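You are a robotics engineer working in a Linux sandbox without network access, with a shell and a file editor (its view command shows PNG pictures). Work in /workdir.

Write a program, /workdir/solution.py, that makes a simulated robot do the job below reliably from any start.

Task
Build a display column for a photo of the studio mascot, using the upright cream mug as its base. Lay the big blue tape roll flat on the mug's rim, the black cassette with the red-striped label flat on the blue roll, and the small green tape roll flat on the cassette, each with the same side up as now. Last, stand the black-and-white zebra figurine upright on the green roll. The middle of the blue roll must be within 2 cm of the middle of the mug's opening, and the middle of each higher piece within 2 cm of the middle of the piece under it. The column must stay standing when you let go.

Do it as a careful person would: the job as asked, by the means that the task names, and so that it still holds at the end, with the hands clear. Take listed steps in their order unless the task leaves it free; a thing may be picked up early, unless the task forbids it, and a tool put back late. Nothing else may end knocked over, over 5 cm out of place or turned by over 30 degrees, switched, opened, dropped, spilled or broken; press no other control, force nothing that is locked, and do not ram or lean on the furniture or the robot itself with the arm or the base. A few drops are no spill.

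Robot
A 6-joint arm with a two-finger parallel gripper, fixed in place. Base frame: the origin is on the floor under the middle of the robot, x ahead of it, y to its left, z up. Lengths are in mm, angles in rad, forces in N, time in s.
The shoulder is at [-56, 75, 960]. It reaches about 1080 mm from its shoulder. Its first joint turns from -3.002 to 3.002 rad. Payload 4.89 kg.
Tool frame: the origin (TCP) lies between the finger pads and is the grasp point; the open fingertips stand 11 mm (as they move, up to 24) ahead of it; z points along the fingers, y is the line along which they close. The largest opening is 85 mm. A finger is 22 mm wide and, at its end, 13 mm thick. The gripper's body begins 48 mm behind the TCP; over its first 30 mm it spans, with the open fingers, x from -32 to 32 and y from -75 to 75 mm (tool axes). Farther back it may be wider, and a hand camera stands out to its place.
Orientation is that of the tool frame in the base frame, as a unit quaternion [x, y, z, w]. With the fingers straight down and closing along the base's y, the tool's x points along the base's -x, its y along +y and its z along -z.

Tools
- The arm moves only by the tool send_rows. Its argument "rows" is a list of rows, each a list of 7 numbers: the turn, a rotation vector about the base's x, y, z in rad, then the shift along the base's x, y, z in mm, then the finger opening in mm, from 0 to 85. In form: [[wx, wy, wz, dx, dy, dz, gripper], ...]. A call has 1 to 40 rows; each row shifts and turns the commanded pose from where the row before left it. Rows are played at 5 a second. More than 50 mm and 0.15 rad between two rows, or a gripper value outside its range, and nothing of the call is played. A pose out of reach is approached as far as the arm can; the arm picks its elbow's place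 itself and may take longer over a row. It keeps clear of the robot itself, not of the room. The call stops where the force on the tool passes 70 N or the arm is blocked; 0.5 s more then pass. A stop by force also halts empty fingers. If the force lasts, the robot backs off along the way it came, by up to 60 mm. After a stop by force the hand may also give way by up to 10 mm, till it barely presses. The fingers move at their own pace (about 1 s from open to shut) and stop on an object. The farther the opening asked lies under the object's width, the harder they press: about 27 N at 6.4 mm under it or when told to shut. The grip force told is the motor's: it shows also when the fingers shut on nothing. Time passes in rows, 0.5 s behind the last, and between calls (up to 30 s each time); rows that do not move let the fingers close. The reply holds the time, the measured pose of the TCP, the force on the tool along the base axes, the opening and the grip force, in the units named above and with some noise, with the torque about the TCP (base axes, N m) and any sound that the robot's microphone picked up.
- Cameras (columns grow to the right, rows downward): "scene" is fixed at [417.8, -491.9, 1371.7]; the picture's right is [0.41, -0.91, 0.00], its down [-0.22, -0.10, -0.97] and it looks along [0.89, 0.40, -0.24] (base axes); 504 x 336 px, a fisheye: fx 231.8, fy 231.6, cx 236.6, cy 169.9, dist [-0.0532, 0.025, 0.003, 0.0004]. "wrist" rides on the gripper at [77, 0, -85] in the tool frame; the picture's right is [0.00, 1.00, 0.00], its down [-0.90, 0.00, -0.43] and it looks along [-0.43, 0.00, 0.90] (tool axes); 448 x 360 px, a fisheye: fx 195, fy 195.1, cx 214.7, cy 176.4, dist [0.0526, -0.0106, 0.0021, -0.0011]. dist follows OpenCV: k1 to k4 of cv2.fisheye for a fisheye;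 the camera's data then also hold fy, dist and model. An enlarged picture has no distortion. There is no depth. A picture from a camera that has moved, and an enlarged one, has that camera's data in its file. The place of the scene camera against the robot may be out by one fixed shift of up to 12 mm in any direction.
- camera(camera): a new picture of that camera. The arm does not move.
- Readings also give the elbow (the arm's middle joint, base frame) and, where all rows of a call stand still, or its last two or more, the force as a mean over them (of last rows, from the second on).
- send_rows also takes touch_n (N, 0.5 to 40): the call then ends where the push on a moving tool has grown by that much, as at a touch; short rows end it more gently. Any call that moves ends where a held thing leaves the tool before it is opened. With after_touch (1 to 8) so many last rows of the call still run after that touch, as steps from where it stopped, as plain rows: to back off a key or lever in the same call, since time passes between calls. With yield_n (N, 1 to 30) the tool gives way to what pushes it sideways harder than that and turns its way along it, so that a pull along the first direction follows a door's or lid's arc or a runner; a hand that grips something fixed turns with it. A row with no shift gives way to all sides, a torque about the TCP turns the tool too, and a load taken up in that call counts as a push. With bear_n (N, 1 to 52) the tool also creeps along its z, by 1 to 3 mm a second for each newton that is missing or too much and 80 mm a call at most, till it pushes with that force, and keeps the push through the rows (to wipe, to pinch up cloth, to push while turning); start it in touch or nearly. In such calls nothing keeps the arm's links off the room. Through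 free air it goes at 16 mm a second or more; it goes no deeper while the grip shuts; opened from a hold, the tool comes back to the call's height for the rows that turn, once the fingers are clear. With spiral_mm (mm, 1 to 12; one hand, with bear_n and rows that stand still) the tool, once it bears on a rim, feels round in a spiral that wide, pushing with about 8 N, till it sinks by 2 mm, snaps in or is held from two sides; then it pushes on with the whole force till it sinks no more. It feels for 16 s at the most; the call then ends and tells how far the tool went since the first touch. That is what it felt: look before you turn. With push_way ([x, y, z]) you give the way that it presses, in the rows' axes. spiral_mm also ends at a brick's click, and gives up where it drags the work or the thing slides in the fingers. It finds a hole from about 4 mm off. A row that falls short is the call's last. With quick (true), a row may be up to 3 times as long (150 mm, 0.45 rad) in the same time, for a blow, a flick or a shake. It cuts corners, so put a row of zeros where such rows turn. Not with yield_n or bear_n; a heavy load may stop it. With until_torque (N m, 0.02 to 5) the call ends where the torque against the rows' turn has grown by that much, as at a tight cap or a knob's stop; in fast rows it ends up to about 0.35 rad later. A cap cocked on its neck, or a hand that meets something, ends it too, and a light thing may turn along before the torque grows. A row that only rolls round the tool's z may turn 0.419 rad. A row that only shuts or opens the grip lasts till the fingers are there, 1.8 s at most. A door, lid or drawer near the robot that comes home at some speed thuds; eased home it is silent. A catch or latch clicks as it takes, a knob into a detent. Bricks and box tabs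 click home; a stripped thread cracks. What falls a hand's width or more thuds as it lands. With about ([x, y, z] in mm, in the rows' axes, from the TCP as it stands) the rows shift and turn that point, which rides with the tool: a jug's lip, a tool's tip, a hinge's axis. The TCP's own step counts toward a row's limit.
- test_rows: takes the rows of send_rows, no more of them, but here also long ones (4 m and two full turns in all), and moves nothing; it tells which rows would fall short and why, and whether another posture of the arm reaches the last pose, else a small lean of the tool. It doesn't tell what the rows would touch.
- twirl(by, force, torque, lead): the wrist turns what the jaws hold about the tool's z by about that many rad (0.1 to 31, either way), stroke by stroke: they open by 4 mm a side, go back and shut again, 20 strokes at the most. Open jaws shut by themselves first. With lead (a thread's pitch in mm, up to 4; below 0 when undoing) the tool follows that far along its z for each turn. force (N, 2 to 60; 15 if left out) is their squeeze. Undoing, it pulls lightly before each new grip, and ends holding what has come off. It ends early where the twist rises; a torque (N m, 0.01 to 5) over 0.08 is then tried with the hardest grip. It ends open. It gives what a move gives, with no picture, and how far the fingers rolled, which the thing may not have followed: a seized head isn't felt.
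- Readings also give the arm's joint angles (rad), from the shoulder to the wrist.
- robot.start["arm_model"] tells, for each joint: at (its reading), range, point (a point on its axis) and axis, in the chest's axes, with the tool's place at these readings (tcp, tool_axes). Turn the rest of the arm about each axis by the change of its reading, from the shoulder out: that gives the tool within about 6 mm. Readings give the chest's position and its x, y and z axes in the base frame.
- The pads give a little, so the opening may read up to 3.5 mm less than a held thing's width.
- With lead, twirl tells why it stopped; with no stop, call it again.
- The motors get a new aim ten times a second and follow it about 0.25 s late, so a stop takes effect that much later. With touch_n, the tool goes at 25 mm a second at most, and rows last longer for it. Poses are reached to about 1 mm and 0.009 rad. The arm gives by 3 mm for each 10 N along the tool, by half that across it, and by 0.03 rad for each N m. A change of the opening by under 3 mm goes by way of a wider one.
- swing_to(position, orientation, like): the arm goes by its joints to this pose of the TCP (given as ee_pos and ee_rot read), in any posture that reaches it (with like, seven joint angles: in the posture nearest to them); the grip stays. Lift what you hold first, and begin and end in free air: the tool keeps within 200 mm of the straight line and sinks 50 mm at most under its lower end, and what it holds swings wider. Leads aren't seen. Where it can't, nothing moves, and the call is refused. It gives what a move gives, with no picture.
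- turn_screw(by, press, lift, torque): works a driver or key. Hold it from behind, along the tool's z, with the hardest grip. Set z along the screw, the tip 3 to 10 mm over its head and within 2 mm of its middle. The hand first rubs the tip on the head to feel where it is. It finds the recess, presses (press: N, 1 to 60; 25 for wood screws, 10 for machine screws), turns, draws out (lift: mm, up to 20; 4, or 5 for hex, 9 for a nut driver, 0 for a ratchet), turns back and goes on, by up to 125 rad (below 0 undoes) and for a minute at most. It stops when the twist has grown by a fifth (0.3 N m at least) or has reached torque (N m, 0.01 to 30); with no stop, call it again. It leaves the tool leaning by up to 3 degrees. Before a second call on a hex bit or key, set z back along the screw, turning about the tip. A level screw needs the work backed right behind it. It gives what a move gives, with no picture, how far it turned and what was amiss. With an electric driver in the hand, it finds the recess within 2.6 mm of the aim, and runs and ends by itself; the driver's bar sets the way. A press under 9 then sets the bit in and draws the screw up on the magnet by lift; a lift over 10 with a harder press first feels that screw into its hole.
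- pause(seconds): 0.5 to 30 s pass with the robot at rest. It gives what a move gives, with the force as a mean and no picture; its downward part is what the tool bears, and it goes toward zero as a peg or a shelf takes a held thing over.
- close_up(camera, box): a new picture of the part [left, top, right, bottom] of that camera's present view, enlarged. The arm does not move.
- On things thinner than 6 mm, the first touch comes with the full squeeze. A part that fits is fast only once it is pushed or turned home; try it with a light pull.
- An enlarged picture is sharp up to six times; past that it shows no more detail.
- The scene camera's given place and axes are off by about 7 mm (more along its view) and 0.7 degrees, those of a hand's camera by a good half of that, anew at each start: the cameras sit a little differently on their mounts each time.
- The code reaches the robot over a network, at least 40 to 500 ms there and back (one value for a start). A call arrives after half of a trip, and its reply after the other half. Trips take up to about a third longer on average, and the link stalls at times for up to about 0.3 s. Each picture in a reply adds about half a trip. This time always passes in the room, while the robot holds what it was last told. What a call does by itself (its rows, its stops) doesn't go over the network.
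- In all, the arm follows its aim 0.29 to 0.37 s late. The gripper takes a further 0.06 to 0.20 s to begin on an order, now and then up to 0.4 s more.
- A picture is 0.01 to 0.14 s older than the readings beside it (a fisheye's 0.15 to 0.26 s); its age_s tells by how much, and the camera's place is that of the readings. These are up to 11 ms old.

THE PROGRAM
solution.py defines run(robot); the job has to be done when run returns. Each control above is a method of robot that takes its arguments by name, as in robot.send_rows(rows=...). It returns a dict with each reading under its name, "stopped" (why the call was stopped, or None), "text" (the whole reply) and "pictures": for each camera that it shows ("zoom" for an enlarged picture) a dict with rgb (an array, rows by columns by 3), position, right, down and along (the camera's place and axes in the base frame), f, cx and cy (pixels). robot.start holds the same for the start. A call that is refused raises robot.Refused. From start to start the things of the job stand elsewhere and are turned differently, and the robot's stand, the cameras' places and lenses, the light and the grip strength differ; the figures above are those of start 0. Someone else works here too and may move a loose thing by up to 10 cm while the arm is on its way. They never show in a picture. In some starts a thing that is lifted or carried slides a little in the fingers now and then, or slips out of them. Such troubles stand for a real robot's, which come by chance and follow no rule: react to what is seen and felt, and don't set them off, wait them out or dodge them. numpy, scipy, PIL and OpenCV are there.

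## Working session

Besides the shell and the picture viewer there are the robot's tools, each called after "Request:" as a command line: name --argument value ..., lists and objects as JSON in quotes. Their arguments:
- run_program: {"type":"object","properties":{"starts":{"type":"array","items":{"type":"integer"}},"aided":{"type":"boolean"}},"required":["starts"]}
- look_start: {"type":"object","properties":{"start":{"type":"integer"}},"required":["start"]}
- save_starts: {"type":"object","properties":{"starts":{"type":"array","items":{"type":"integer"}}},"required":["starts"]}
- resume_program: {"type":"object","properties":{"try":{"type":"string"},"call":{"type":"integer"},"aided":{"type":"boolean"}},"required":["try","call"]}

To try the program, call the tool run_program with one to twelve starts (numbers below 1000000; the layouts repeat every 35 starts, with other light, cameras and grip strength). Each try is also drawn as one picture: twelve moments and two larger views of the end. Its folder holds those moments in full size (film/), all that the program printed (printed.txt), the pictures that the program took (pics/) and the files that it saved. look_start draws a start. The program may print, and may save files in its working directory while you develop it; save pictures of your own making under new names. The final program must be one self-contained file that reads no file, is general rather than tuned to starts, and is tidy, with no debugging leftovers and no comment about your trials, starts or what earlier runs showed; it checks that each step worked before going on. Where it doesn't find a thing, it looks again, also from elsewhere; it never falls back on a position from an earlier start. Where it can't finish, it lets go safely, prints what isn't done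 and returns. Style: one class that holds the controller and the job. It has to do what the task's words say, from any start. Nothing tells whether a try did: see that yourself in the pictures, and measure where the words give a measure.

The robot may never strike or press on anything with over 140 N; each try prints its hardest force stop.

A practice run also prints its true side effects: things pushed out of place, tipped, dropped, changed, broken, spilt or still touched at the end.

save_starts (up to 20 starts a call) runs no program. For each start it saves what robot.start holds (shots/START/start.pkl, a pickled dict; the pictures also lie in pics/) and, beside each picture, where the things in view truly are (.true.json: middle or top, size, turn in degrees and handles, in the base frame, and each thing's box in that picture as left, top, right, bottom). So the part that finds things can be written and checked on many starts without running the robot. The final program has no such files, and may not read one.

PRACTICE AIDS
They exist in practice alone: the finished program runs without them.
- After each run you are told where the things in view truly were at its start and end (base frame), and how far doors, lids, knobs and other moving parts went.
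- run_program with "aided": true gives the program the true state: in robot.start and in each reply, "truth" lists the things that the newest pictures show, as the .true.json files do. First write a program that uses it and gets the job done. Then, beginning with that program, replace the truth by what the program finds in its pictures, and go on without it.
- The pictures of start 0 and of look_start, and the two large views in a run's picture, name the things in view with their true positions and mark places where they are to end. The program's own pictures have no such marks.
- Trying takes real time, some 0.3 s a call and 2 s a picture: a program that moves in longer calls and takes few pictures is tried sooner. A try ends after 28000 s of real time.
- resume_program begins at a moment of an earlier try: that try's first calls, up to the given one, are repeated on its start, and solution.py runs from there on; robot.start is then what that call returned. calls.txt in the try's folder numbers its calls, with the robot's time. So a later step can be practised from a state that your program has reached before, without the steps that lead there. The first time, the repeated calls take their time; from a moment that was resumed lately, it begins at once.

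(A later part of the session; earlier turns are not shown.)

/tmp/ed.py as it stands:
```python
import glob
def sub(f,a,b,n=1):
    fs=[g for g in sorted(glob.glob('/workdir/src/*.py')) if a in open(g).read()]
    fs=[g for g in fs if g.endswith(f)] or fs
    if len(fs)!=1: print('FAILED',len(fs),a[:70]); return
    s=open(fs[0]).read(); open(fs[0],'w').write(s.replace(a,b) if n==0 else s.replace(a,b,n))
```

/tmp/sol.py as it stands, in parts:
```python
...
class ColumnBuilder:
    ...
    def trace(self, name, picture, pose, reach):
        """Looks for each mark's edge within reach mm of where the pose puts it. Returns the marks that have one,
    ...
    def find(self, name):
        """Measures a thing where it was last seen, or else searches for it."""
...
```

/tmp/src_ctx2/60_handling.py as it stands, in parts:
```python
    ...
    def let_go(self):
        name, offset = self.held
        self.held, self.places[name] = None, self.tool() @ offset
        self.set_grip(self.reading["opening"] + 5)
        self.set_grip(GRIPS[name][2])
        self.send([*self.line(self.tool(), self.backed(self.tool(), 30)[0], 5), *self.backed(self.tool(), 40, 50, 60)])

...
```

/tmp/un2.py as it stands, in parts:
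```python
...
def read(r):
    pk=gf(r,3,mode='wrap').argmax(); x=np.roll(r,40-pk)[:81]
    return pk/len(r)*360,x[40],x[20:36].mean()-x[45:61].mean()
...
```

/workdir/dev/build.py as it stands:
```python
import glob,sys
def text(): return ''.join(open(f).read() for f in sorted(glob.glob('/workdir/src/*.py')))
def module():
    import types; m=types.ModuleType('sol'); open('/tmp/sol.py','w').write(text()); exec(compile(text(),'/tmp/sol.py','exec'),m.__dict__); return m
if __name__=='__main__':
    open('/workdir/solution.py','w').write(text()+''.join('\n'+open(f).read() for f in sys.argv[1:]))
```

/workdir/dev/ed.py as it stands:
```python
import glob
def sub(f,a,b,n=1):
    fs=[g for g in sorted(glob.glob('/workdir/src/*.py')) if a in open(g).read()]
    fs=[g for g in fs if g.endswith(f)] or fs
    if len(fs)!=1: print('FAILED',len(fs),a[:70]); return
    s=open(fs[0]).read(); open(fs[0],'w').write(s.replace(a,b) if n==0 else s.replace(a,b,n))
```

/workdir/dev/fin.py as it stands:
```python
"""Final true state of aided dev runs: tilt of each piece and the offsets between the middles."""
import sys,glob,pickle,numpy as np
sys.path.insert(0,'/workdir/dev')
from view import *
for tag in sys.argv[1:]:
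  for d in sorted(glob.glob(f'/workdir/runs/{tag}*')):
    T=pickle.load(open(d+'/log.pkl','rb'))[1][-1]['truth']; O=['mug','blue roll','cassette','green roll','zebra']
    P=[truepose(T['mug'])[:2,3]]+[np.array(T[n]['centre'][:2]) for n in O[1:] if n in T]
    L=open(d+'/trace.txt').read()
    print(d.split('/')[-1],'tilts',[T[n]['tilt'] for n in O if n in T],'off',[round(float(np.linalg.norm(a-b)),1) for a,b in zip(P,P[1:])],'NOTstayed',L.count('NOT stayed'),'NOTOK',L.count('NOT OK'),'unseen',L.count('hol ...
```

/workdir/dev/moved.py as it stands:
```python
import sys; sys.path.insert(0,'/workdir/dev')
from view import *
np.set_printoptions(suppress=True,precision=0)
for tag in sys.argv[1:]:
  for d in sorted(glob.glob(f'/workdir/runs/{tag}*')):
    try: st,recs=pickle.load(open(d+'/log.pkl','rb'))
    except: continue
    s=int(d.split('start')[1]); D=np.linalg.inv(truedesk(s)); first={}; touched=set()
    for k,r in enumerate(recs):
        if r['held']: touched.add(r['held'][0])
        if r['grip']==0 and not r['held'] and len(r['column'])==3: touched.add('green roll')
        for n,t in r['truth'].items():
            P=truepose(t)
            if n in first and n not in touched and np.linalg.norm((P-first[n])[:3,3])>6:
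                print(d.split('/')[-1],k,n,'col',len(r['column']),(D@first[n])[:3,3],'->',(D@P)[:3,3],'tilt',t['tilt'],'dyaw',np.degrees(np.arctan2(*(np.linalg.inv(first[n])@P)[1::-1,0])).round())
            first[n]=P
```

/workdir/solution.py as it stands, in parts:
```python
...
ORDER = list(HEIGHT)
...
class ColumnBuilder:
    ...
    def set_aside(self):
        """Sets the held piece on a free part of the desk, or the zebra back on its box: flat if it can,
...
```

Request:
run_program --starts '[100,101,102,103,104,105,108,109,110,112,114,115]' --aided true

```text
start 100: the program ran to its end; ended at 430 s after 173 calls; force stops 0; side effects: none; picture: runs/043_start100/film.png
truly, at the start (base frame, mm): masking tape middle [614.0, 281.0, 812.0], turned 49.0 degrees; mug middle [655.0, 121.0, 847.0], turned -167.0 degrees; cassette middle [657.0, 449.0, 804.0], turned -90.0 degrees; insulating tape middle [915.0, 245.0, 809.0], turned 84.0 degrees; zebra figurine middle [883.0, -415.0, 1056.0], turned -112.0 degrees; recorder new button middle [760.0, 596.0, 875.0], slid to -0.0 (shut 0.0, open 2.0); recorder check button middle [764.0, 578.0, 875.0], slid to -0.0 (shut 0.0, open 2.0); recorder power button middle [756.0, 614.0, 875.0], slid to -0.0 (shut 0.0, open 2.0); recorder play button middle [768.0, 560.0, 875.0], slid to -0.0 (shut 0.0, open 2.0); recorder record button middle [772.0, 542.0, 875.0], slid to -0.0 (shut 0.0, open 2.0)
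truly, at the end (base frame, mm): masking tape middle [672.0, 124.0, 907.0], turned 32.0 degrees; mug middle [655.0, 121.0, 847.0], turned -167.0 degrees; cassette middle [673.0, 124.0, 924.0], turned -130.0 degrees; insulating tape middle [673.0, 125.0, 938.0], turned 55.0 degrees; zebra figurine middle [670.0, 131.0, 991.0], turned -71.0 degrees
truly, parts that move: recorder new button slides from 0 (shut) to 2 (open) mm: -0 at the start, -0 to -0 on the way, -0 at the end; recorder check button slides from 0 (shut) to 2 (open) mm: -0 at the start, -0 to -0 on the way, -0 at the end; recorder power button slides from 0 (shut) to 2 (open) mm: -0 at the start, -0 to -0 on the way, -0 at the end; recorder play button slides from 0 (shut) to 2 (open) mm: -0 at the start, -0 to -0 on the way, -0 at the end; recorder record button slides from 0 (shut) to 2 (open) mm: -0 at the start, -0 to -0 on the way, -0 at the end; interface link button slides from 0 (shut) to 2 (open) mm: -0 at the start, -0 to -0 on the way, -0 at the end; interface cut button slides from 0 (shut) to 2 (open) mm: -0 at the start, -0 to -0 on the way, -0 at the end; interface 48v button slides from 0 (shut) to 2 (open) mm: -0 at the start, -0 to -0 on the way, -0 at the end
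The column stands.

start 101: the program ran to its end; ended at 393 s after 177 calls; force stops 0; side effects: none; picture: runs/043_start101/film.png
truly, at the start (base frame, mm): masking tape middle [651.0, -105.0, 812.0], turned 45.0 degrees; mug middle [589.0, -219.0, 847.0], turned -49.0 degrees; cassette middle [745.0, 64.0, 804.0], turned -135.0 degrees; insulating tape middle [911.0, -82.0, 809.0], turned -15.0 degrees; zebra figurine middle [367.0, -742.0, 1056.0], turned -157.0 degrees
truly, at the end (base frame, mm): masking tape middle [577.0, -206.0, 907.0], turned 16.0 degrees; mug middle [589.0, -219.0, 847.0], turned -49.0 degrees; cassette middle [576.0, -207.0, 924.0], turned -130.0 degrees; insulating tape middle [576.0, -206.0, 938.0], turned -65.0 degrees; zebra figurine middle [579.0, -198.0, 991.0], turned -111.0 degrees
truly, parts that move: interface level dial turns from 0 (shut) to 270 (open) degrees: 130 at the start, 130 to 130 on the way, 130 at the end; piano c 2 key turns from 0 (shut) to 3 (open) degrees: -0 at the start, -0 to -0 on the way, -0 at the end; piano d 2 key turns from 0 (shut) to 3 (open) degrees: -0 at the start, -0 to -0 on the way, -0 at the end; piano e 2 key turns from 0 (shut) to 3 (open) degrees: -0 at the start, -0 to -0 on the way, -0 at the end; interface link button slides from 0 (shut) to 2 (open) mm: -0 at the start, -0 to -0 on the way, -0 at the end; interface cut button slides from 0 (shut) to 2 (open) mm: -0 at the start, -0 to -0 on the way, -0 at the end; interface 48v button slides from 0 (shut) to 2 (open) mm: -0 at the start, -0 to -0 on the way, -0 at the end; interface mute button slides from 0 (shut) to 2 (open) mm: -0 at the start, -0 to -0 on the way, -0 at the end
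Trying again: the blue roll was not between the fingers.
The column stands.

start 102: the program ran to its end; ended at 314 s after 155 calls; force stops 0; side effects: none; picture: runs/043_start102/film.png
truly, at the start (base frame, mm): masking tape middle [516.0, 459.0, 812.0], turned -157.0 degrees; mug middle [553.0, 280.0, 847.0], turned 115.0 degrees; cassette middle [538.0, 618.0, 804.0], turned -90.0 degrees; insulating tape middle [740.0, 530.0, 809.0], turned 131.0 degrees; zebra figurine middle [784.0, -265.0, 1056.0], turned -112.0 degrees; controller volume knob middle [697.0, -21.0, 877.0], turned to 100.0 degrees (shut 0.0, open 270.0); controller phones knob middle [700.0, 31.0, 875.0], turned to 0.0 degrees (shut 0.0, open 270.0); controller talk level knob middle [695.0, -87.0, 873.0], turned to 100.0 degrees (shut 0.0, open 270.0); alt key middle [535.0, -25.0, 807.0], slid to -0.0 (shut 0.0, open 2.0); menu key middle [534.0, -49.0, 807.0], slid to -0.0 (shut 0.0, open 2.0); space bar middle [537.0, 44.0, 807.0], slid to -0.0 (shut 0.0, open 2.0); ctrl key middle [534.0, -79.0, 807.0], slid to -0.0 (shut 0.0, open 2.0); shift key middle [552.0, -77.0, 809.0], slid to -0.0 (shut 0.0, open 2.0); controller cue knob middle [698.0, -129.0, 876.0], turned to 160.0 degrees (shut 0.0, open 270.0); return key middle [570.0, -82.0, 810.0], slid to -0.0 (shut 0.0, open 2.0); slim hard drive middle [828.0, -98.0, 980.0], turned -90.0 degrees
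truly, at the end (base frame, mm): masking tape middle [560.0, 262.0, 907.0], turned -173.0 degrees; mug middle [553.0, 280.0, 847.0], turned 115.0 degrees; cassette middle [561.0, 262.0, 924.0], turned -80.0 degrees; insulating tape middle [559.0, 263.0, 938.0], turned 95.0 degrees; zebra figurine middle [555.0, 267.0, 991.0], turned -58.0 degrees
truly, parts that move: controller volume knob turns from 0 (shut) to 270 (open) degrees: 100 at the start, 100 to 100 on the way, 100 at the end; controller phones knob turns from 0 (shut) to 270 (open) degrees: 0 at the start, 0 to 0 on the way, 0 at the end; controller talk level knob turns from 0 (shut) to 270 (open) degrees: 100 at the start, 100 to 100 on the way, 100 at the end; alt key slides from 0 (shut) to 2 (open) mm: -0 at the start, -0 to -0 on the way, -0 at the end; menu key slides from 0 (shut) to 2 (open) mm: -0 at the start, -0 to -0 on the way, -0 at the end; space bar slides from 0 (shut) to 2 (open) mm: -0 at the start, -0 to -0 on the way, -0 at the end; ctrl key slides from 0 (shut) to 2 (open) mm: -0 at the start, -0 to -0 on the way, -0 at the end; shift key slides from 0 (shut) to 2 (open) mm: -0 at the start, -0 to -0 on the way, -0 at the end
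The column stands.

start 103: the program ran to its end; ended at 432 s after 197 calls; force stops 0; side effects: none; picture: runs/043_start103/film.png
truly, at the start (base frame, mm): masking tape middle [460.0, -233.0, 812.0], turned -135.0 degrees; mug middle [357.0, -324.0, 847.0], turned 52.0 degrees; cassette middle [593.0, -123.0, 804.0], turned -135.0 degrees; insulating tape middle [713.0, -283.0, 809.0], turned 53.0 degrees; zebra figurine middle [119.0, -918.0, 1056.0], turned -157.0 degrees; wooden shim middle [481.0, -573.0, 973.0], turned -149.0 degrees; leather pick pouch middle [532.0, -606.0, 982.0], turned 143.0 degrees; interface level dial middle [394.0, -508.0, 846.0], turned to 130.0 degrees (shut 0.0, open 270.0)
truly, at the end (base frame, mm): masking tape middle [348.0, -338.0, 907.0], turned 178.0 degrees; mug middle [357.0, -324.0, 847.0], turned 52.0 degrees; cassette middle [348.0, -338.0, 924.0], turned 160.0 degrees; insulating tape middle [350.0, -337.0, 938.0], turned 9.0 degrees; zebra figurine middle [355.0, -340.0, 991.0], turned 160.0 degrees
truly, parts that move: interface level dial turns from 0 (shut) to 270 (open) degrees: 130 at the start, 130 to 130 on the way, 130 at the end; piano c 2 key turns from 0 (shut) to 3 (open) degrees: -0 at the start, -0 to -0 on the way, -0 at the end; piano d 2 key turns from 0 (shut) to 3 (open) degrees: -0 at the start, -0 to -0 on the way, -0 at the end; piano e 2 key turns from 0 (shut) to 3 (open) degrees: -0 at the start, -0 to -0 on the way, -0 at the end; interface link button slides from 0 (shut) to 2 (open) mm: -0 at the start, -0 to -0 on the way, -0 at the end; interface cut button slides from 0 (shut) to 2 (open) mm: -0 at the start, -0 to -0 on the way, -0 at the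 end; interface 48v button slides from 0 (shut) to 2 (open) mm: -0 at the start, -0 to -0 on the way, -0 at the end; recorder record button slides from 0 (shut) to 2 (open) mm: -0 at the start, -0 to -0 on the way, -0 at the end
Trying again: the green roll slipped out of the fingers.
The column stands.

start 104: the program ran to its end; ended at 501 s after 194 calls; force stops 0; side effects: none; picture: runs/043_start104/film.png
truly, at the start (base frame, mm): masking tape middle [241.0, 509.0, 812.0], turned -136.0 degrees; mug middle [343.0, 408.0, 847.0], turned -82.0 degrees; cassette middle [97.0, 689.0, 804.0], turned -45.0 degrees; insulating tape middle [427.0, 668.0, 809.0], turned 4.0 degrees; zebra figurine middle [918.0, 190.0, 1056.0], turned -67.0 degrees; wooden shim middle [573.0, 552.0, 973.0], turned -59.0 degrees; controller daw button middle [607.0, 428.0, 893.0], slid to -0.0 (shut 0.0, open 2.0); leather pick pouch middle [606.0, 603.0, 982.0], turned -127.0 degrees; interface level dial middle [508.0, 465.0, 846.0], turned to 130.0 degrees (shut 0.0, open 270.0); controller trim a knob middle [587.0, 394.0, 869.0], turned to 135.0 degrees (shut 0.0, open 270.0); interface mute button middle [452.0, 502.0, 836.0], slid to -0.0 (shut 0.0, open 2.0); controller tape button middle [626.0, 408.0, 893.0], slid to -0.0 (shut 0.0, open 2.0); interface link button middle [427.0, 528.0, 836.0], slid to -0.0 (shut 0.0, open 2.0); interface phase button middle [473.0, 523.0, 842.0], slid to -0.0 (shut 0.0, open 2.0); controller trim b knob middle [603.0, 377.0, 869.0], turned to 150.0 degrees (shut 0.0, open 270.0); interface cut button middle [448.0, 549.0, 842.0], slid to -0.0 (shut 0.0, open 2.0)
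truly, at the end (base frame, mm): masking tape middle [340.0, 426.0, 907.0], turned 174.0 degrees; mug middle [343.0, 408.0, 847.0], turned -82.0 degrees; cassette middle [340.0, 427.0, 924.0], turned -110.0 degrees; insulating tape middle [340.0, 428.0, 938.0], turned -32.0 degrees; zebra figurine middle [333.0, 432.0, 991.0], turned -30.0 degrees
truly, parts that move: controller daw button slides from 0 (shut) to 2 (open) mm: -0 at the start, -0 to -0 on the way, -0 at the end; interface level dial turns from 0 (shut) to 270 (open) degrees: 130 at the start, 130 to 130 on the way, 130 at the end; controller trim a knob turns from 0 (shut) to 270 (open) degrees: 135 at the start, 135 to 135 on the way, 135 at the end; interface mute button slides from 0 (shut) to 2 (open) mm: -0 at the start, -0 to -0 on the way, -0 at the end; controller tape button slides from 0 (shut) to 2 (open) mm: -0 at the start, -0 to -0 on the way, -0 at the end; interface link button slides from 0 (shut) to 2 (open) mm: -0 at the start, -0 to -0 on the way, -0 at the end; interface phase button slides from 0 (shut) to 2 (open) mm: -0 at the start, -0 to -0 on the way, -0 at the end; controller trim b knob turns from 0 (shut) to 270 (open) degrees: 150 at the start, 150 to 150 on the way, 150 at the end
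Trying again: the cassette was not between the fingers.
The column stands.

start 105: the program ran to its end; ended at 479 s after 216 calls; force stops 0; side effects: none; picture: runs/043_start105/film.png
truly, at the start (base frame, mm): masking tape middle [512.0, 324.0, 812.0], turned 163.0 degrees; mug middle [552.0, 143.0, 847.0], turned 124.0 degrees; cassette middle [544.0, 517.0, 804.0], turned -90.0 degrees; insulating tape middle [820.0, 365.0, 809.0], turned 70.0 degrees; zebra figurine middle [784.0, -415.0, 1056.0], turned -112.0 degrees; wooden shim middle [795.0, 85.0, 973.0], turned -104.0 degrees; interface level dial middle [688.0, 69.0, 846.0], turned to 130.0 degrees (shut 0.0, open 270.0); controller trim b knob middle [693.0, -60.0, 869.0], turned to 150.0 degrees (shut 0.0, open 270.0); tab key middle [594.0, 7.0, 812.0], slid to -0.0 (shut 0.0, open 2.0); tick key middle [612.0, 11.0, 814.0], slid to -0.0 (shut 0.0, open 2.0); caps key middle [576.0, 5.0, 810.0], slid to -0.0 (shut 0.0, open 2.0); shift key middle [558.0, 1.0, 809.0], slid to -0.0 (shut 0.0, open 2.0); esc key middle [630.0, 8.0, 815.0], slid to -0.0 (shut 0.0, open 2.0); 1 key middle [612.0, -8.0, 814.0], slid to -0.0 (shut 0.0, open 2.0); ctrl key middle [540.0, 11.0, 807.0], slid to -0.0 (shut 0.0, open 2.0); leather pick pouch middle [855.0, 98.0, 982.0], turned -172.0 degrees
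truly, at the end (base frame, mm): masking tape middle [562.0, 129.0, 907.0], turned 153.0 degrees; mug middle [552.0, 143.0, 847.0], turned 124.0 degrees; cassette middle [562.0, 129.0, 924.0], turned -150.0 degrees; insulating tape middle [562.0, 130.0, 938.0], turned 26.0 degrees; zebra figurine middle [559.0, 136.0, 991.0], turned -70.0 degrees
truly, parts that move: interface level dial turns from 0 (shut) to 270 (open) degrees: 130 at the start, 130 to 130 on the way, 130 at the end; controller trim b knob turns from 0 (shut) to 270 (open) degrees: 150 at the start, 150 to 150 on the way, 150 at the end; tab key slides from 0 (shut) to 2 (open) mm: -0 at the start, -0 to -0 on the way, -0 at the end; tick key slides from 0 (shut) to 2 (open) mm: -0 at the start, -0 to -0 on the way, -0 at the end; caps key slides from 0 (shut) to 2 (open) mm: -0 at the start, -0 to -0 on the way, -0 at the end; shift key slides from 0 (shut) to 2 (open) mm: -0 at the start, -0 to -0 on the way, -0 at the end; esc key slides from 0 (shut) to 2 (open) mm: -0 at the start, -0 to -0 on the way, -0 at the end; 1 key slides from 0 (shut) to 2 (open) mm: -0 at the start, -0 to -0 on the way, -0 at the end
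Trying again: the blue roll slipped out of the fingers.
The column stands.

start 108: the program ran to its end; ended at 383 s after 165 calls; force stops 0; side effects: none; picture: runs/043_start108/film.png
truly, at the start (base frame, mm): masking tape middle [764.0, 1.0, 812.0], turned 41.0 degrees; mug middle [614.0, -99.0, 847.0], turned -96.0 degrees; cassette middle [875.0, 78.0, 804.0], turned -135.0 degrees; insulating tape middle [865.0, -118.0, 809.0], turned 97.0 degrees; zebra figurine middle [402.0, -706.0, 1056.0], turned -157.0 degrees
truly, at the end (base frame, mm): masking tape middle [617.0, -82.0, 907.0], turned 41.0 degrees; mug middle [614.0, -99.0, 847.0], turned -96.0 degrees; cassette middle [618.0, -82.0, 924.0], turned -160.0 degrees; insulating tape middle [618.0, -82.0, 938.0], turned 70.0 degrees; zebra figurine middle [621.0, -75.0, 991.0], turned -100.0 degrees
truly, parts that move: interface level dial turns from 0 (shut) to 270 (open) degrees: 130 at the start, 130 to 130 on the way, 130 at the end; piano c 2 key turns from 0 (shut) to 3 (open) degrees: -0 at the start, -0 to -0 on the way, -0 at the end; interface link button slides from 0 (shut) to 2 (open) mm: -0 at the start, -0 to -0 on the way, -0 at the end; interface cut button slides from 0 (shut) to 2 (open) mm: -0 at the start, -0 to -0 on the way, -0 at the end; interface 48v button slides from 0 (shut) to 2 (open) mm: -0 at the start, -0 to -0 on the way, -0 at the end; recorder record button slides from 0 (shut) to 2 (open) mm: -0 at the start, -0 to -0 on the way, -0 at the end; interface mute button slides from 0 (shut) to 2 (open) mm: -0 at the start, -0 to -0 on the way, -0 at the end; interface phase button slides from 0 (shut) to 2 (open) mm: -0 at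 the start, -0 to -0 on the way, -0 at the end
The column stands.

start 109: the program ran to its end; ended at 375 s after 165 calls; force stops 0; side effects: none; picture: runs/043_start109/film.png
truly, at the start (base frame, mm): masking tape middle [479.0, -256.0, 812.0], turned -163.0 degrees; mug middle [319.0, -322.0, 847.0], turned 54.0 degrees; cassette middle [629.0, -120.0, 804.0], turned -135.0 degrees; insulating tape middle [738.0, -279.0, 809.0], turned 48.0 degrees; zebra figurine middle [119.0, -918.0, 1056.0], turned -157.0 degrees
truly, at the end (base frame, mm): masking tape middle [308.0, -336.0, 907.0], turned 151.0 degrees; mug middle [319.0, -322.0, 847.0], turned 54.0 degrees; cassette middle [309.0, -337.0, 924.0], turned 180.0 degrees; insulating tape middle [309.0, -336.0, 938.0], turned -8.0 degrees; zebra figurine middle [315.0, -340.0, 991.0], turned 149.0 degrees
truly, parts that move: interface level dial turns from 0 (shut) to 270 (open) degrees: 130 at the start, 130 to 130 on the way, 130 at the end; piano c 2 key turns from 0 (shut) to 3 (open) degrees: -0 at the start, -0 to -0 on the way, -0 at the end; piano d 2 key turns from 0 (shut) to 3 (open) degrees: -0 at the start, -0 to -0 on the way, -0 at the end; piano e 2 key turns from 0 (shut) to 3 (open) degrees: -0 at the start, -0 to -0 on the way, -0 at the end; interface link button slides from 0 (shut) to 2 (open) mm: -0 at the start, -0 to -0 on the way, -0 at the end; interface cut button slides from 0 (shut) to 2 (open) mm: -0 at the start, -0 to -0 on the way, -0 at the end; interface 48v button slides from 0 (shut) to 2 (open) mm: -0 at the start, -0 to -0 on the way, -0 at the end; interface mute button slides from 0 (shut) to 2 (open) mm: -0 at the start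, -0 to -0 on the way, -0 at the end
The column stands.

start 110: the program ran to its end; ended at 367 s after 170 calls; force stops 0; side effects: none; picture: runs/043_start110/film.png
truly, at the start (base frame, mm): masking tape middle [742.0, -21.0, 812.0], turned -135.0 degrees; mug middle [833.0, -139.0, 847.0], turned 135.0 degrees; cassette middle [867.0, 120.0, 804.0], turned -135.0 degrees; insulating tape middle [929.0, -78.0, 809.0], turned 136.0 degrees; zebra figurine middle [402.0, -706.0, 1056.0], turned -157.0 degrees
truly, at the end (base frame, mm): masking tape middle [845.0, -151.0, 907.0], turned -156.0 degrees; mug middle [833.0, -139.0, 847.0], turned 135.0 degrees; cassette middle [842.0, -148.0, 924.0], turned -60.0 degrees; insulating tape middle [839.0, -145.0, 938.0], turned 143.0 degrees; zebra figurine middle [847.0, -141.0, 991.0], turned -141.0 degrees
truly, parts that move: interface level dial turns from 0 (shut) to 270 (open) degrees: 130 at the start, 130 to 130 on the way, 130 at the end; recorder record button slides from 0 (shut) to 2 (open) mm: -0 at the start, -0 to -0 on the way, -0 at the end; recorder play button slides from 0 (shut) to 2 (open) mm: -0 at the start, -0 to -0 on the way, -0 at the end; interface link button slides from 0 (shut) to 2 (open) mm: -0 at the start, -0 to -0 on the way, -0 at the end; interface cut button slides from 0 (shut) to 2 (open) mm: -0 at the start, -0 to -0 on the way, -0 at the end; interface 48v button slides from 0 (shut) to 2 (open) mm: -0 at the start, -0 to -0 on the way, -0 at the end; interface mute button slides from 0 (shut) to 2 (open) mm: -0 at the start, -0 to -0 on the way, -0 at the end; interface phase button slides from 0 (shut) to 2 (open) mm: -0 at the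 start, -0 to -0 on the way, -0 at the end
The column stands.

start 112: the program ran to its end; ended at 326 s after 157 calls; force stops 0; side effects: none; picture: runs/043_start112/film.png
truly, at the start (base frame, mm): masking tape middle [788.0, -50.0, 812.0], turned -143.0 degrees; mug middle [654.0, -126.0, 847.0], turned 173.0 degrees; cassette middle [900.0, 39.0, 804.0], turned -135.0 degrees; insulating tape middle [836.0, -172.0, 809.0], turned -8.0 degrees; zebra figurine middle [437.0, -741.0, 1056.0], turned -157.0 degrees
truly, at the end (base frame, mm): masking tape middle [682.0, -194.0, 907.0], turned -171.0 degrees; mug middle [665.0, -191.0, 847.0], turned 172.0 degrees; cassette middle [682.0, -194.0, 924.0], turned -120.0 degrees; insulating tape middle [682.0, -192.0, 938.0], turned 2.0 degrees; zebra figurine middle [684.0, -184.0, 991.0], turned -100.0 degrees
truly, parts that move: interface level dial turns from 0 (shut) to 270 (open) degrees: 130 at the start, 130 to 130 on the way, 130 at the end; piano c 2 key turns from 0 (shut) to 3 (open) degrees: -0 at the start, -0 to -0 on the way, -0 at the end; piano d 2 key turns from 0 (shut) to 3 (open) degrees: -0 at the start, -0 to -0 on the way, -0 at the end; piano e 2 key turns from 0 (shut) to 3 (open) degrees: -0 at the start, -0 to -0 on the way, -0 at the end; interface link button slides from 0 (shut) to 2 (open) mm: -0 at the start, -0 to -0 on the way, -0 at the end; interface cut button slides from 0 (shut) to 2 (open) mm: -0 at the start, -0 to -0 on the way, -0 at the end; interface 48v button slides from 0 (shut) to 2 (open) mm: -0 at the start, -0 to -0 on the way, -0 at the end; recorder record button slides from 0 (shut) to 2 (open) mm: -0 at the start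, -0 to -0 on the way, -0 at the end
The column stands.

start 114: the program ran to its end; ended at 378 s after 162 calls; force stops 0; side effects: none; picture: runs/043_start114/film.png
truly, at the start (base frame, mm): masking tape middle [640.0, 410.0, 812.0], turned -90.0 degrees; mug middle [642.0, 245.0, 847.0], turned -9.0 degrees; cassette middle [595.0, 534.0, 804.0], turned -90.0 degrees; insulating tape middle [882.0, 467.0, 809.0], turned 106.0 degrees; zebra figurine middle [883.0, -315.0, 1056.0], turned -112.0 degrees; menu key middle [634.0, -99.0, 807.0], slid to -0.0 (shut 0.0, open 2.0); ctrl key middle [634.0, -129.0, 807.0], slid to -0.0 (shut 0.0, open 2.0); space bar middle [637.0, -6.0, 807.0], slid to -0.0 (shut 0.0, open 2.0); shift key middle [652.0, -127.0, 809.0], slid to -0.0 (shut 0.0, open 2.0); controller volume knob middle [797.0, -71.0, 877.0], turned to 100.0 degrees (shut 0.0, open 270.0); return key middle [670.0, -132.0, 810.0], slid to -0.0 (shut 0.0, open 2.0); down key middle [632.0, -180.0, 807.0], slid to -0.0 (shut 0.0, open 2.0); controller phones knob middle [800.0, -19.0, 875.0], turned to 0.0 degrees (shut 0.0, open 270.0); controller talk level knob middle [795.0, -137.0, 873.0], turned to 100.0 degrees (shut 0.0, open 270.0); right key middle [632.0, -199.0, 807.0], slid to -0.0 (shut 0.0, open 2.0); computer keyboard middle [680.0, -87.0, 807.0], turned -92.0 degrees
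truly, at the end (base frame, mm): masking tape middle [624.0, 249.0, 907.0], turned -112.0 degrees; mug middle [642.0, 245.0, 847.0], turned -9.0 degrees; cassette middle [624.0, 250.0, 924.0], turned -80.0 degrees; insulating tape middle [623.0, 250.0, 938.0], turned 81.0 degrees; zebra figurine middle [621.0, 258.0, 991.0], turned -70.0 degrees
truly, parts that move: menu key slides from 0 (shut) to 2 (open) mm: -0 at the start, -0 to -0 on the way, -0 at the end; ctrl key slides from 0 (shut) to 2 (open) mm: -0 at the start, -0 to -0 on the way, -0 at the end; space bar slides from 0 (shut) to 2 (open) mm: -0 at the start, -0 to -0 on the way, -0 at the end; shift key slides from 0 (shut) to 2 (open) mm: -0 at the start, -0 to -0 on the way, -0 at the end; controller volume knob turns from 0 (shut) to 270 (open) degrees: 100 at the start, 100 to 100 on the way, 100 at the end; return key slides from 0 (shut) to 2 (open) mm: -0 at the start, -0 to -0 on the way, -0 at the end; down key slides from 0 (shut) to 2 (open) mm: -0 at the start, -0 to -0 on the way, -0 at the end; controller phones knob turns from 0 (shut) to 270 (open) degrees: 0 at the start, 0 to 0 on the way, 0 at the end
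The column stands.

start 115: the program ran to its end; ended at 348 s after 169 calls; force stops 0; side effects: none; picture: runs/043_start115/film.png
truly, at the start (base frame, mm): masking tape middle [730.0, -35.0, 812.0], turned 134.0 degrees; mug middle [621.0, -127.0, 847.0], turned 130.0 degrees; cassette middle [798.0, 100.0, 804.0], turned -135.0 degrees; insulating tape middle [916.0, -112.0, 809.0], turned -42.0 degrees; zebra figurine middle [402.0, -706.0, 1056.0], turned -157.0 degrees
truly, at the end (base frame, mm): masking tape middle [634.0, -141.0, 907.0], turned 103.0 degrees; mug middle [621.0, -127.0, 847.0], turned 130.0 degrees; cassette middle [635.0, -142.0, 924.0], turned -170.0 degrees; insulating tape middle [634.0, -142.0, 938.0], turned -87.0 degrees; zebra figurine middle [636.0, -134.0, 991.0], turned -98.0 degrees
truly, parts that move: interface level dial turns from 0 (shut) to 270 (open) degrees: 130 at the start, 130 to 130 on the way, 130 at the end; piano c 2 key turns from 0 (shut) to 3 (open) degrees: -0 at the start, -0 to -0 on the way, -0 at the end; piano d 2 key turns from 0 (shut) to 3 (open) degrees: -0 at the start, -0 to -0 on the way, -0 at the end; interface link button slides from 0 (shut) to 2 (open) mm: -0 at the start, -0 to -0 on the way, -0 at the end; recorder record button slides from 0 (shut) to 2 (open) mm: -0 at the start, -0 to -0 on the way, -0 at the end; interface cut button slides from 0 (shut) to 2 (open) mm: -0 at the start, -0 to -0 on the way, -0 at the end; interface 48v button slides from 0 (shut) to 2 (open) mm: -0 at the start, -0 to -0 on the way, -0 at the end; recorder play button slides from 0 (shut) to 2 (open) mm: -0 at the start, -0 to -0 on the way, -0 at the end
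The column stands.
```

```bash
cd /workdir/dev; python3 fin.py 043 | cut -c1-150; python3 drops.py 043; python3 moved.py 043; cat > zh.py <<'E'
"""How the zebra sat in the fingers when it was set down, and how weak the weakest fits were."""
import sys,glob,re
for tag in sys.argv[1:]:
  for d in sorted(glob.glob(f'/workdir/runs/{tag}*')):
    L=open(d+'/trace.txt').read(); Z=L[L.find('stack zebra'):]
    print(d.split('/')[-1],'zebra tilts',re.findall(r'zebra [\d.]+ \d+ err .*/(\d+)',Z)[-7:], 'last',re.findall(r'zebra ([\d.]+ \d+) err (\[.*\])',Z)[-1:])
E
python3 zh.py 042 043
```

```text
043_start100 tilts [0, 0, 0, 0, 0] off [2.0, 1.0, 1.0, 6.7] NOTstayed 2 NOTOK 0 unseen 0 sides 
043_start101 tilts [0, 0, 0, 0, 0] off [1.4, 1.4, 1.0, 8.5] NOTstayed 0 NOTOK 0 unseen 0 sides 
043_start102 tilts [0, 0, 0, 0, 0] off [1.3, 1.0, 2.2, 5.7] NOTstayed 0 NOTOK 0 unseen 0 sides 
043_start103 tilts [0, 0, 0, 0, 0] off [2.9, 0.0, 2.2, 5.8] NOTstayed 1 NOTOK 0 unseen 0 sides 0.32/0 0.31/0 0.26/0 0.32/0 0.21/0 0.34/0
043_start104 tilts [0, 0, 0, 0, 0] off [0.9, 1.0, 1.0, 8.1] NOTstayed 2 NOTOK 0 unseen 0 sides 
043_start105 tilts [0, 0, 0, 0, 0] off [1.9, 0.0, 1.0, 6.7] NOTstayed 1 NOTOK 0 unseen 0 sides 0.0/0 0.0/0 0.32/0 0.35/0 0.27/0 0.0/0 0.0/0 0.35/0 0.3
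043_start108 tilts [0, 0, 0, 0, 0] off [2.2, 1.0, 0.0, 7.6] NOTstayed 2 NOTOK 0 unseen 0 sides 
043_start109 tilts [0, 0, 0, 0, 0] off [1.4, 1.4, 1.0, 7.2] NOTstayed 0 NOTOK 0 unseen 0 sides 
043_start110 tilts [0, 0, 0, 0, 0] off [2.0, 4.2, 4.2, 8.9] NOTstayed 0 NOTOK 0 unseen 0 sides 
043_start112 tilts [0, 0, 0, 0, 0] off [1.8, 0.0, 2.0, 8.2] NOTstayed 0 NOTOK 0 unseen 0 sides 
043_start114 tilts [0, 0, 0, 0, 0] off [1.3, 1.0, 1.0, 8.2] NOTstayed 0 NOTOK 0 unseen 0 sides 
043_start115 tilts [0, 0, 0, 0, 0] off [1.0, 1.4, 1.0, 8.2] NOTstayed 2 NOTOK 0 unseen 0 sides 
043_start105 #19 real blue roll tcp [ 101. -348.  885.] -> [ 110. -344.  812.] tilt 0 mug [ 113. -523.] 73s pick
043_start101 17 blue roll col 1 [  83. -414.  800.] -> [ 136. -420.  800.] tilt 0 dyaw -2.0
043_start104 36 cassette col 2 [ 105. -132.  800.] -> [ 39. -65. 800.] tilt 0 dyaw -2.0
043_start108 8 blue roll col 1 [  89. -309.  800.] -> [ 101. -371.  800.] tilt 0 dyaw 1.0
043_start110 8 blue roll col 1 [  89. -340.  800.] -> [ 116. -278.  800.] tilt 0 dyaw 1.0
043_start112 11 mug col 1 [  67. -465.  800.] -> [ 120. -503.  800.] tilt 0 dyaw -1.0
043_start115 8 blue roll col 1 [  90. -359.  800.] -> [ 165. -386.  800.] tilt 0 dyaw -1.0
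042_start86 zebra tilts ['0', '0', '0', '3', '2', '0', '0'] last [('1.0 127', '[0.7, 0.7, 0.0]')]
042_start87 zebra tilts ['0', '0', '0', '1', '0', '0', '0'] last [('0.98 130', '[0.7, -1.4, 0.0]')]
042_start88 zebra tilts ['0', '0', '0', '1', '2', '0', '0'] last [('0.99 132', '[0.9, 0.5, 0.0]')]
042_start89 zebra tilts ['0', '0', '0', '2', '2', '0', '0'] last [('0.98 126', '[-1.6, 0.5, 0.0]')]
042_start90 zebra tilts ['0', '0', '0', '1', '1', '0', '0'] last [('0.99 132', '[-0.1, 0.5, 0.0]')]
042_start91 zebra tilts ['0', '0', '0', '2', '2', '0', '0'] last [('0.95 125', '[-0.1, 0.9, 0.0]')]
042_start93 zebra tilts ['0', '0', '0', '1', '2', '0', '0'] last [('1.0 133', '[0.4, 1.6, 0.0]')]
042_start94 zebra tilts ['0', '0', '0', '1', '1', '0', '0'] last [('0.98 131', '[1.0, 1.3, 0.0]')]
042_start95 zebra tilts ['0', '0', '0', '1', '1', '0', '0'] last [('0.98 131', '[0.3, -0.1, 0.0]')]
042_start96 zebra tilts ['0', '0', '0', '1', '0', '0', '0'] last [('0.98 131', '[-0.5, 0.4, 0.0]')]
042_start97 zebra tilts ['0', '3', '3', '3', '4', '0', '0'] last [('0.99 132', '[-0.9, 1.4, 0.0]')]
042_start98 zebra tilts ['0', '0', '0', '1', '0', '0', '0'] last [('0.98 131', '[0.8, 0.6, 0.0]')]
043_start100 zebra tilts ['0', '0', '0', '1', '1', '0', '0'] last [('0.92 108', '[-0.0, 1.3, 0.0]')]
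043_start101 zebra tilts ['0', '0', '0', '2', '1', '0', '0'] last [('1.0 127', '[0.3, -0.3, 0.0]')]
043_start102 zebra tilts ['0', '0', '0', '1', '0', '0', '0'] last [('1.0 133', '[-0.1, 1.5, 0.0]')]
043_start103 zebra tilts ['0', '0', '0', '1', '1', '0', '0'] last [('0.92 110', '[0.8, -0.6, 0.0]')]
043_start104 zebra tilts ['0', '0', '0', '1', '1', '0', '0'] last [('1.0 127', '[0.1, 0.7, 0.0]')]
043_start105 zebra tilts ['0', '0', '0', '0', '0', '0', '0'] last [('0.98 125', '[0.1, 0.7, 0.0]')]
043_start108 zebra tilts ['0', '0', '0', '1', '1', '0', '0'] last [('0.99 130', '[0.1, 0.7, 0.0]')]
043_start109 zebra tilts ['0', '0', '0', '1', '1', '0', '0'] last [('1.0 127', '[-0.1, -0.9, 0.0]')]
043_start110 zebra tilts ['0', '0', '0', '2', '3', '0', '0'] last [('0.94 112', '[0.4, -0.0, 0.0]')]
043_start112 zebra tilts ['0', '0', '0', '1', '1', '0', '0'] last [('0.99 132', '[0.0, 0.9, 0.0]')]
043_start114 zebra tilts ['0', '0', '0', '2', '1', '0', '0'] last [('1.0 127', '[0.5, 0.8, 0.0]')]
043_start115 zebra tilts ['0', '1', '1', '1', '0', '0', '0'] last [('1.0 133', '[-0.2, 1.2, 0.0]')]
```

```bash
cd /workdir/dev; python3 - <<'E'
from ed import sub
sub('', '''    def stand_clear(self):
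        """Puts down what the hand may still hold and draws it back."""
        if self.held:
            self.set_aside()
        if self.desk is not None:
''','''    def let_go(self):
        """Puts down what the hand may still hold."""
        if self.held:
            self.set_aside()

    def stand_clear(self):
        """Draws the empty hand back from the desk."""
        if self.desk is not None and not self.held:
''')
sub('', "for step in (self.build, self.stand_clear):","for step in (self.build, self.let_go, self.stand_clear):")
sub('', '''        missing = ORDER[len(self.column):]
        print(''','''        if self.held:
            print(f"The {self.held[0]} is still in the fingers, since there is no safe place for it.")
        missing = ORDER[len(self.column):]
        print(''')
E
python3 build.py; cd ..; python3 -m py_compile solution.py && wc solution.py; grep -nE "open\(|pickle|truth|print\(|TODO|start [0-9]|layout" solution.py; awk 'length>120' solution.py | wc -l; grep -n "#" solution.py | cut -c1-170; tail -45 solution.py
```

```text
 1623 11193 91985 solution.py
1595:                print(f"Trying again: {trouble}.")
1615:                print(f"Stopped: {trouble}.")
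1617:            print(f"The {self.held[0]} is still in the fingers, since there is no safe place for it.")
1619:        print(f"Not done: {', '.join(missing)} not on the column." if missing else "The column stands.")
0
19:TOLERANCE = {"blue roll": 6, "cassette": 6, "green roll": 6, "zebra": 8.5}  # how far off its seat it may be left
20:HOVER = {"blue roll": 14, "cassette": 14, "green roll": 14, "zebra": 28}  # how far over its seat it is measured again
23:# The furniture in the desk's own frame (origin under its front left corner, x to the back, y to the left):
24:# middle x, y, length, width, turn in degrees, foot, top.
55:# The robot's mast and the room in which its head turns, as prisms in the base frame: middle, half sizes, corner radius.
58:# The things as prisms in their own frames (origin in the middle of the foot): middle, half sizes, corner radius.
69:TURN_STEP = {"cassette": 0.13, "zebra": 0.17}  # for the search of things that are not round
71:# A fit is believed if more than this share of the marks in view, and more than this number, lie on their edges.
75:# A piece turned over in its place, about its x axis and about its y axis.
79:# The zebra stands on the origin and faces along x. Its neck's sections (z, middle x, radius), its head's
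80:# (x, middle z, radius), and their stripes: the width, then points as degrees round and mm along.
100:# In the desk's frame: the lamp's bulb, where things may lie and where they may be put (x range, y range, height).
108:# Weights on the logs of red, green and blue. Each gives about 1 across an edge out of such a colour.
115:# How far a fit may move a pose: shifts and turns along its own axes, or along the tool's for a held piece.
122:# The arm: upper arm, forearm, the wrist's offset beside the arm's plane, wrist link, wrist to TCP.
124:REACH = 1118  # from the shoulder to the farthest thing that the fingertips can still grip
137:        self.mount_error = np.zeros(6)  # how the hand camera's true seat differs from the given one
138:        self.grip = 85.0  # the opening that is asked of the fingers
139:        self.desk = None  # the desk's pose, once it is found
140:        self.places = {}  # where each thing was last seen
141:        self.column = ["mug"]  # what has been seen to stand in the column
142:        self.held = None  # the name of the piece in the fingers, and its pose in the tool's frame
143:        self.width = 0.0  # the opening at which it was gripped
144:        self.fallen = set()  # the pieces that may have landed upside down
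148:    # ---- Geometry
205:    # ---- The arm's shape and its clearance
368:    # ---- Moving
542:    # ---- Pictures
613:    # ---- What the things look like
686:    # ---- Finding things
865:    # ---- Looking
939:        doubtful = abs(ray[2]) < 0.45 and abs(deeper * ray[2]) < 3.8  # a view from the side tells the distance badly
1118:    # ---- Picking up and putting down
1333:            return True  # its plain side mirrors the desk, and shows no edges to measure
1503:    # ---- The job
        overview = self.find_desk()
        self.find_things()
        self.calibrate()
        self.desk = self.fit("desk", [overview], self.desk, [30, 30, 0, 0, 0, 0.1], 14)[0]
        self.stack_all()

    def stack_all(self):
        """Stacks piece after piece. After any trouble it looks at the column and goes on from what it sees."""
        for _ in range(14):
            try:
                self.take_stock()
                for name in ORDER[len(self.column):]:
                    self.stack(name)
                if self.check_column():
                    return
            except InterruptedError as trouble:
                print(f"Trying again: {trouble}.")
        raise RuntimeError("too many things went wrong")

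    def let_go(self):
        """Puts down what the hand may still hold."""
        if self.held:
            self.set_aside()

    def stand_clear(self):
        """Draws the empty hand back from the desk."""
        if self.desk is not None and not self.held:
            heading = self.turn_of(self.desk)
            self.go_to_any([self.lookout(heading + aside) for aside in (0, 0.4, -0.4)])

    def work(self):
        """Does as much of the job as it can, gets the hand clear and says what is not done."""
        for step in (self.build, self.let_go, self.stand_clear):
            try:
                step()
            except Exception as trouble:
                print(f"Stopped: {trouble}.")
        if self.held:
            print(f"The {self.held[0]} is still in the fingers, since there is no safe place for it.")
        missing = ORDER[len(self.column):]
        print(f"Not done: {', '.join(missing)} not on the column." if missing else "The column stands.")


def run(robot):
    ColumnBuilder(robot).work()
```

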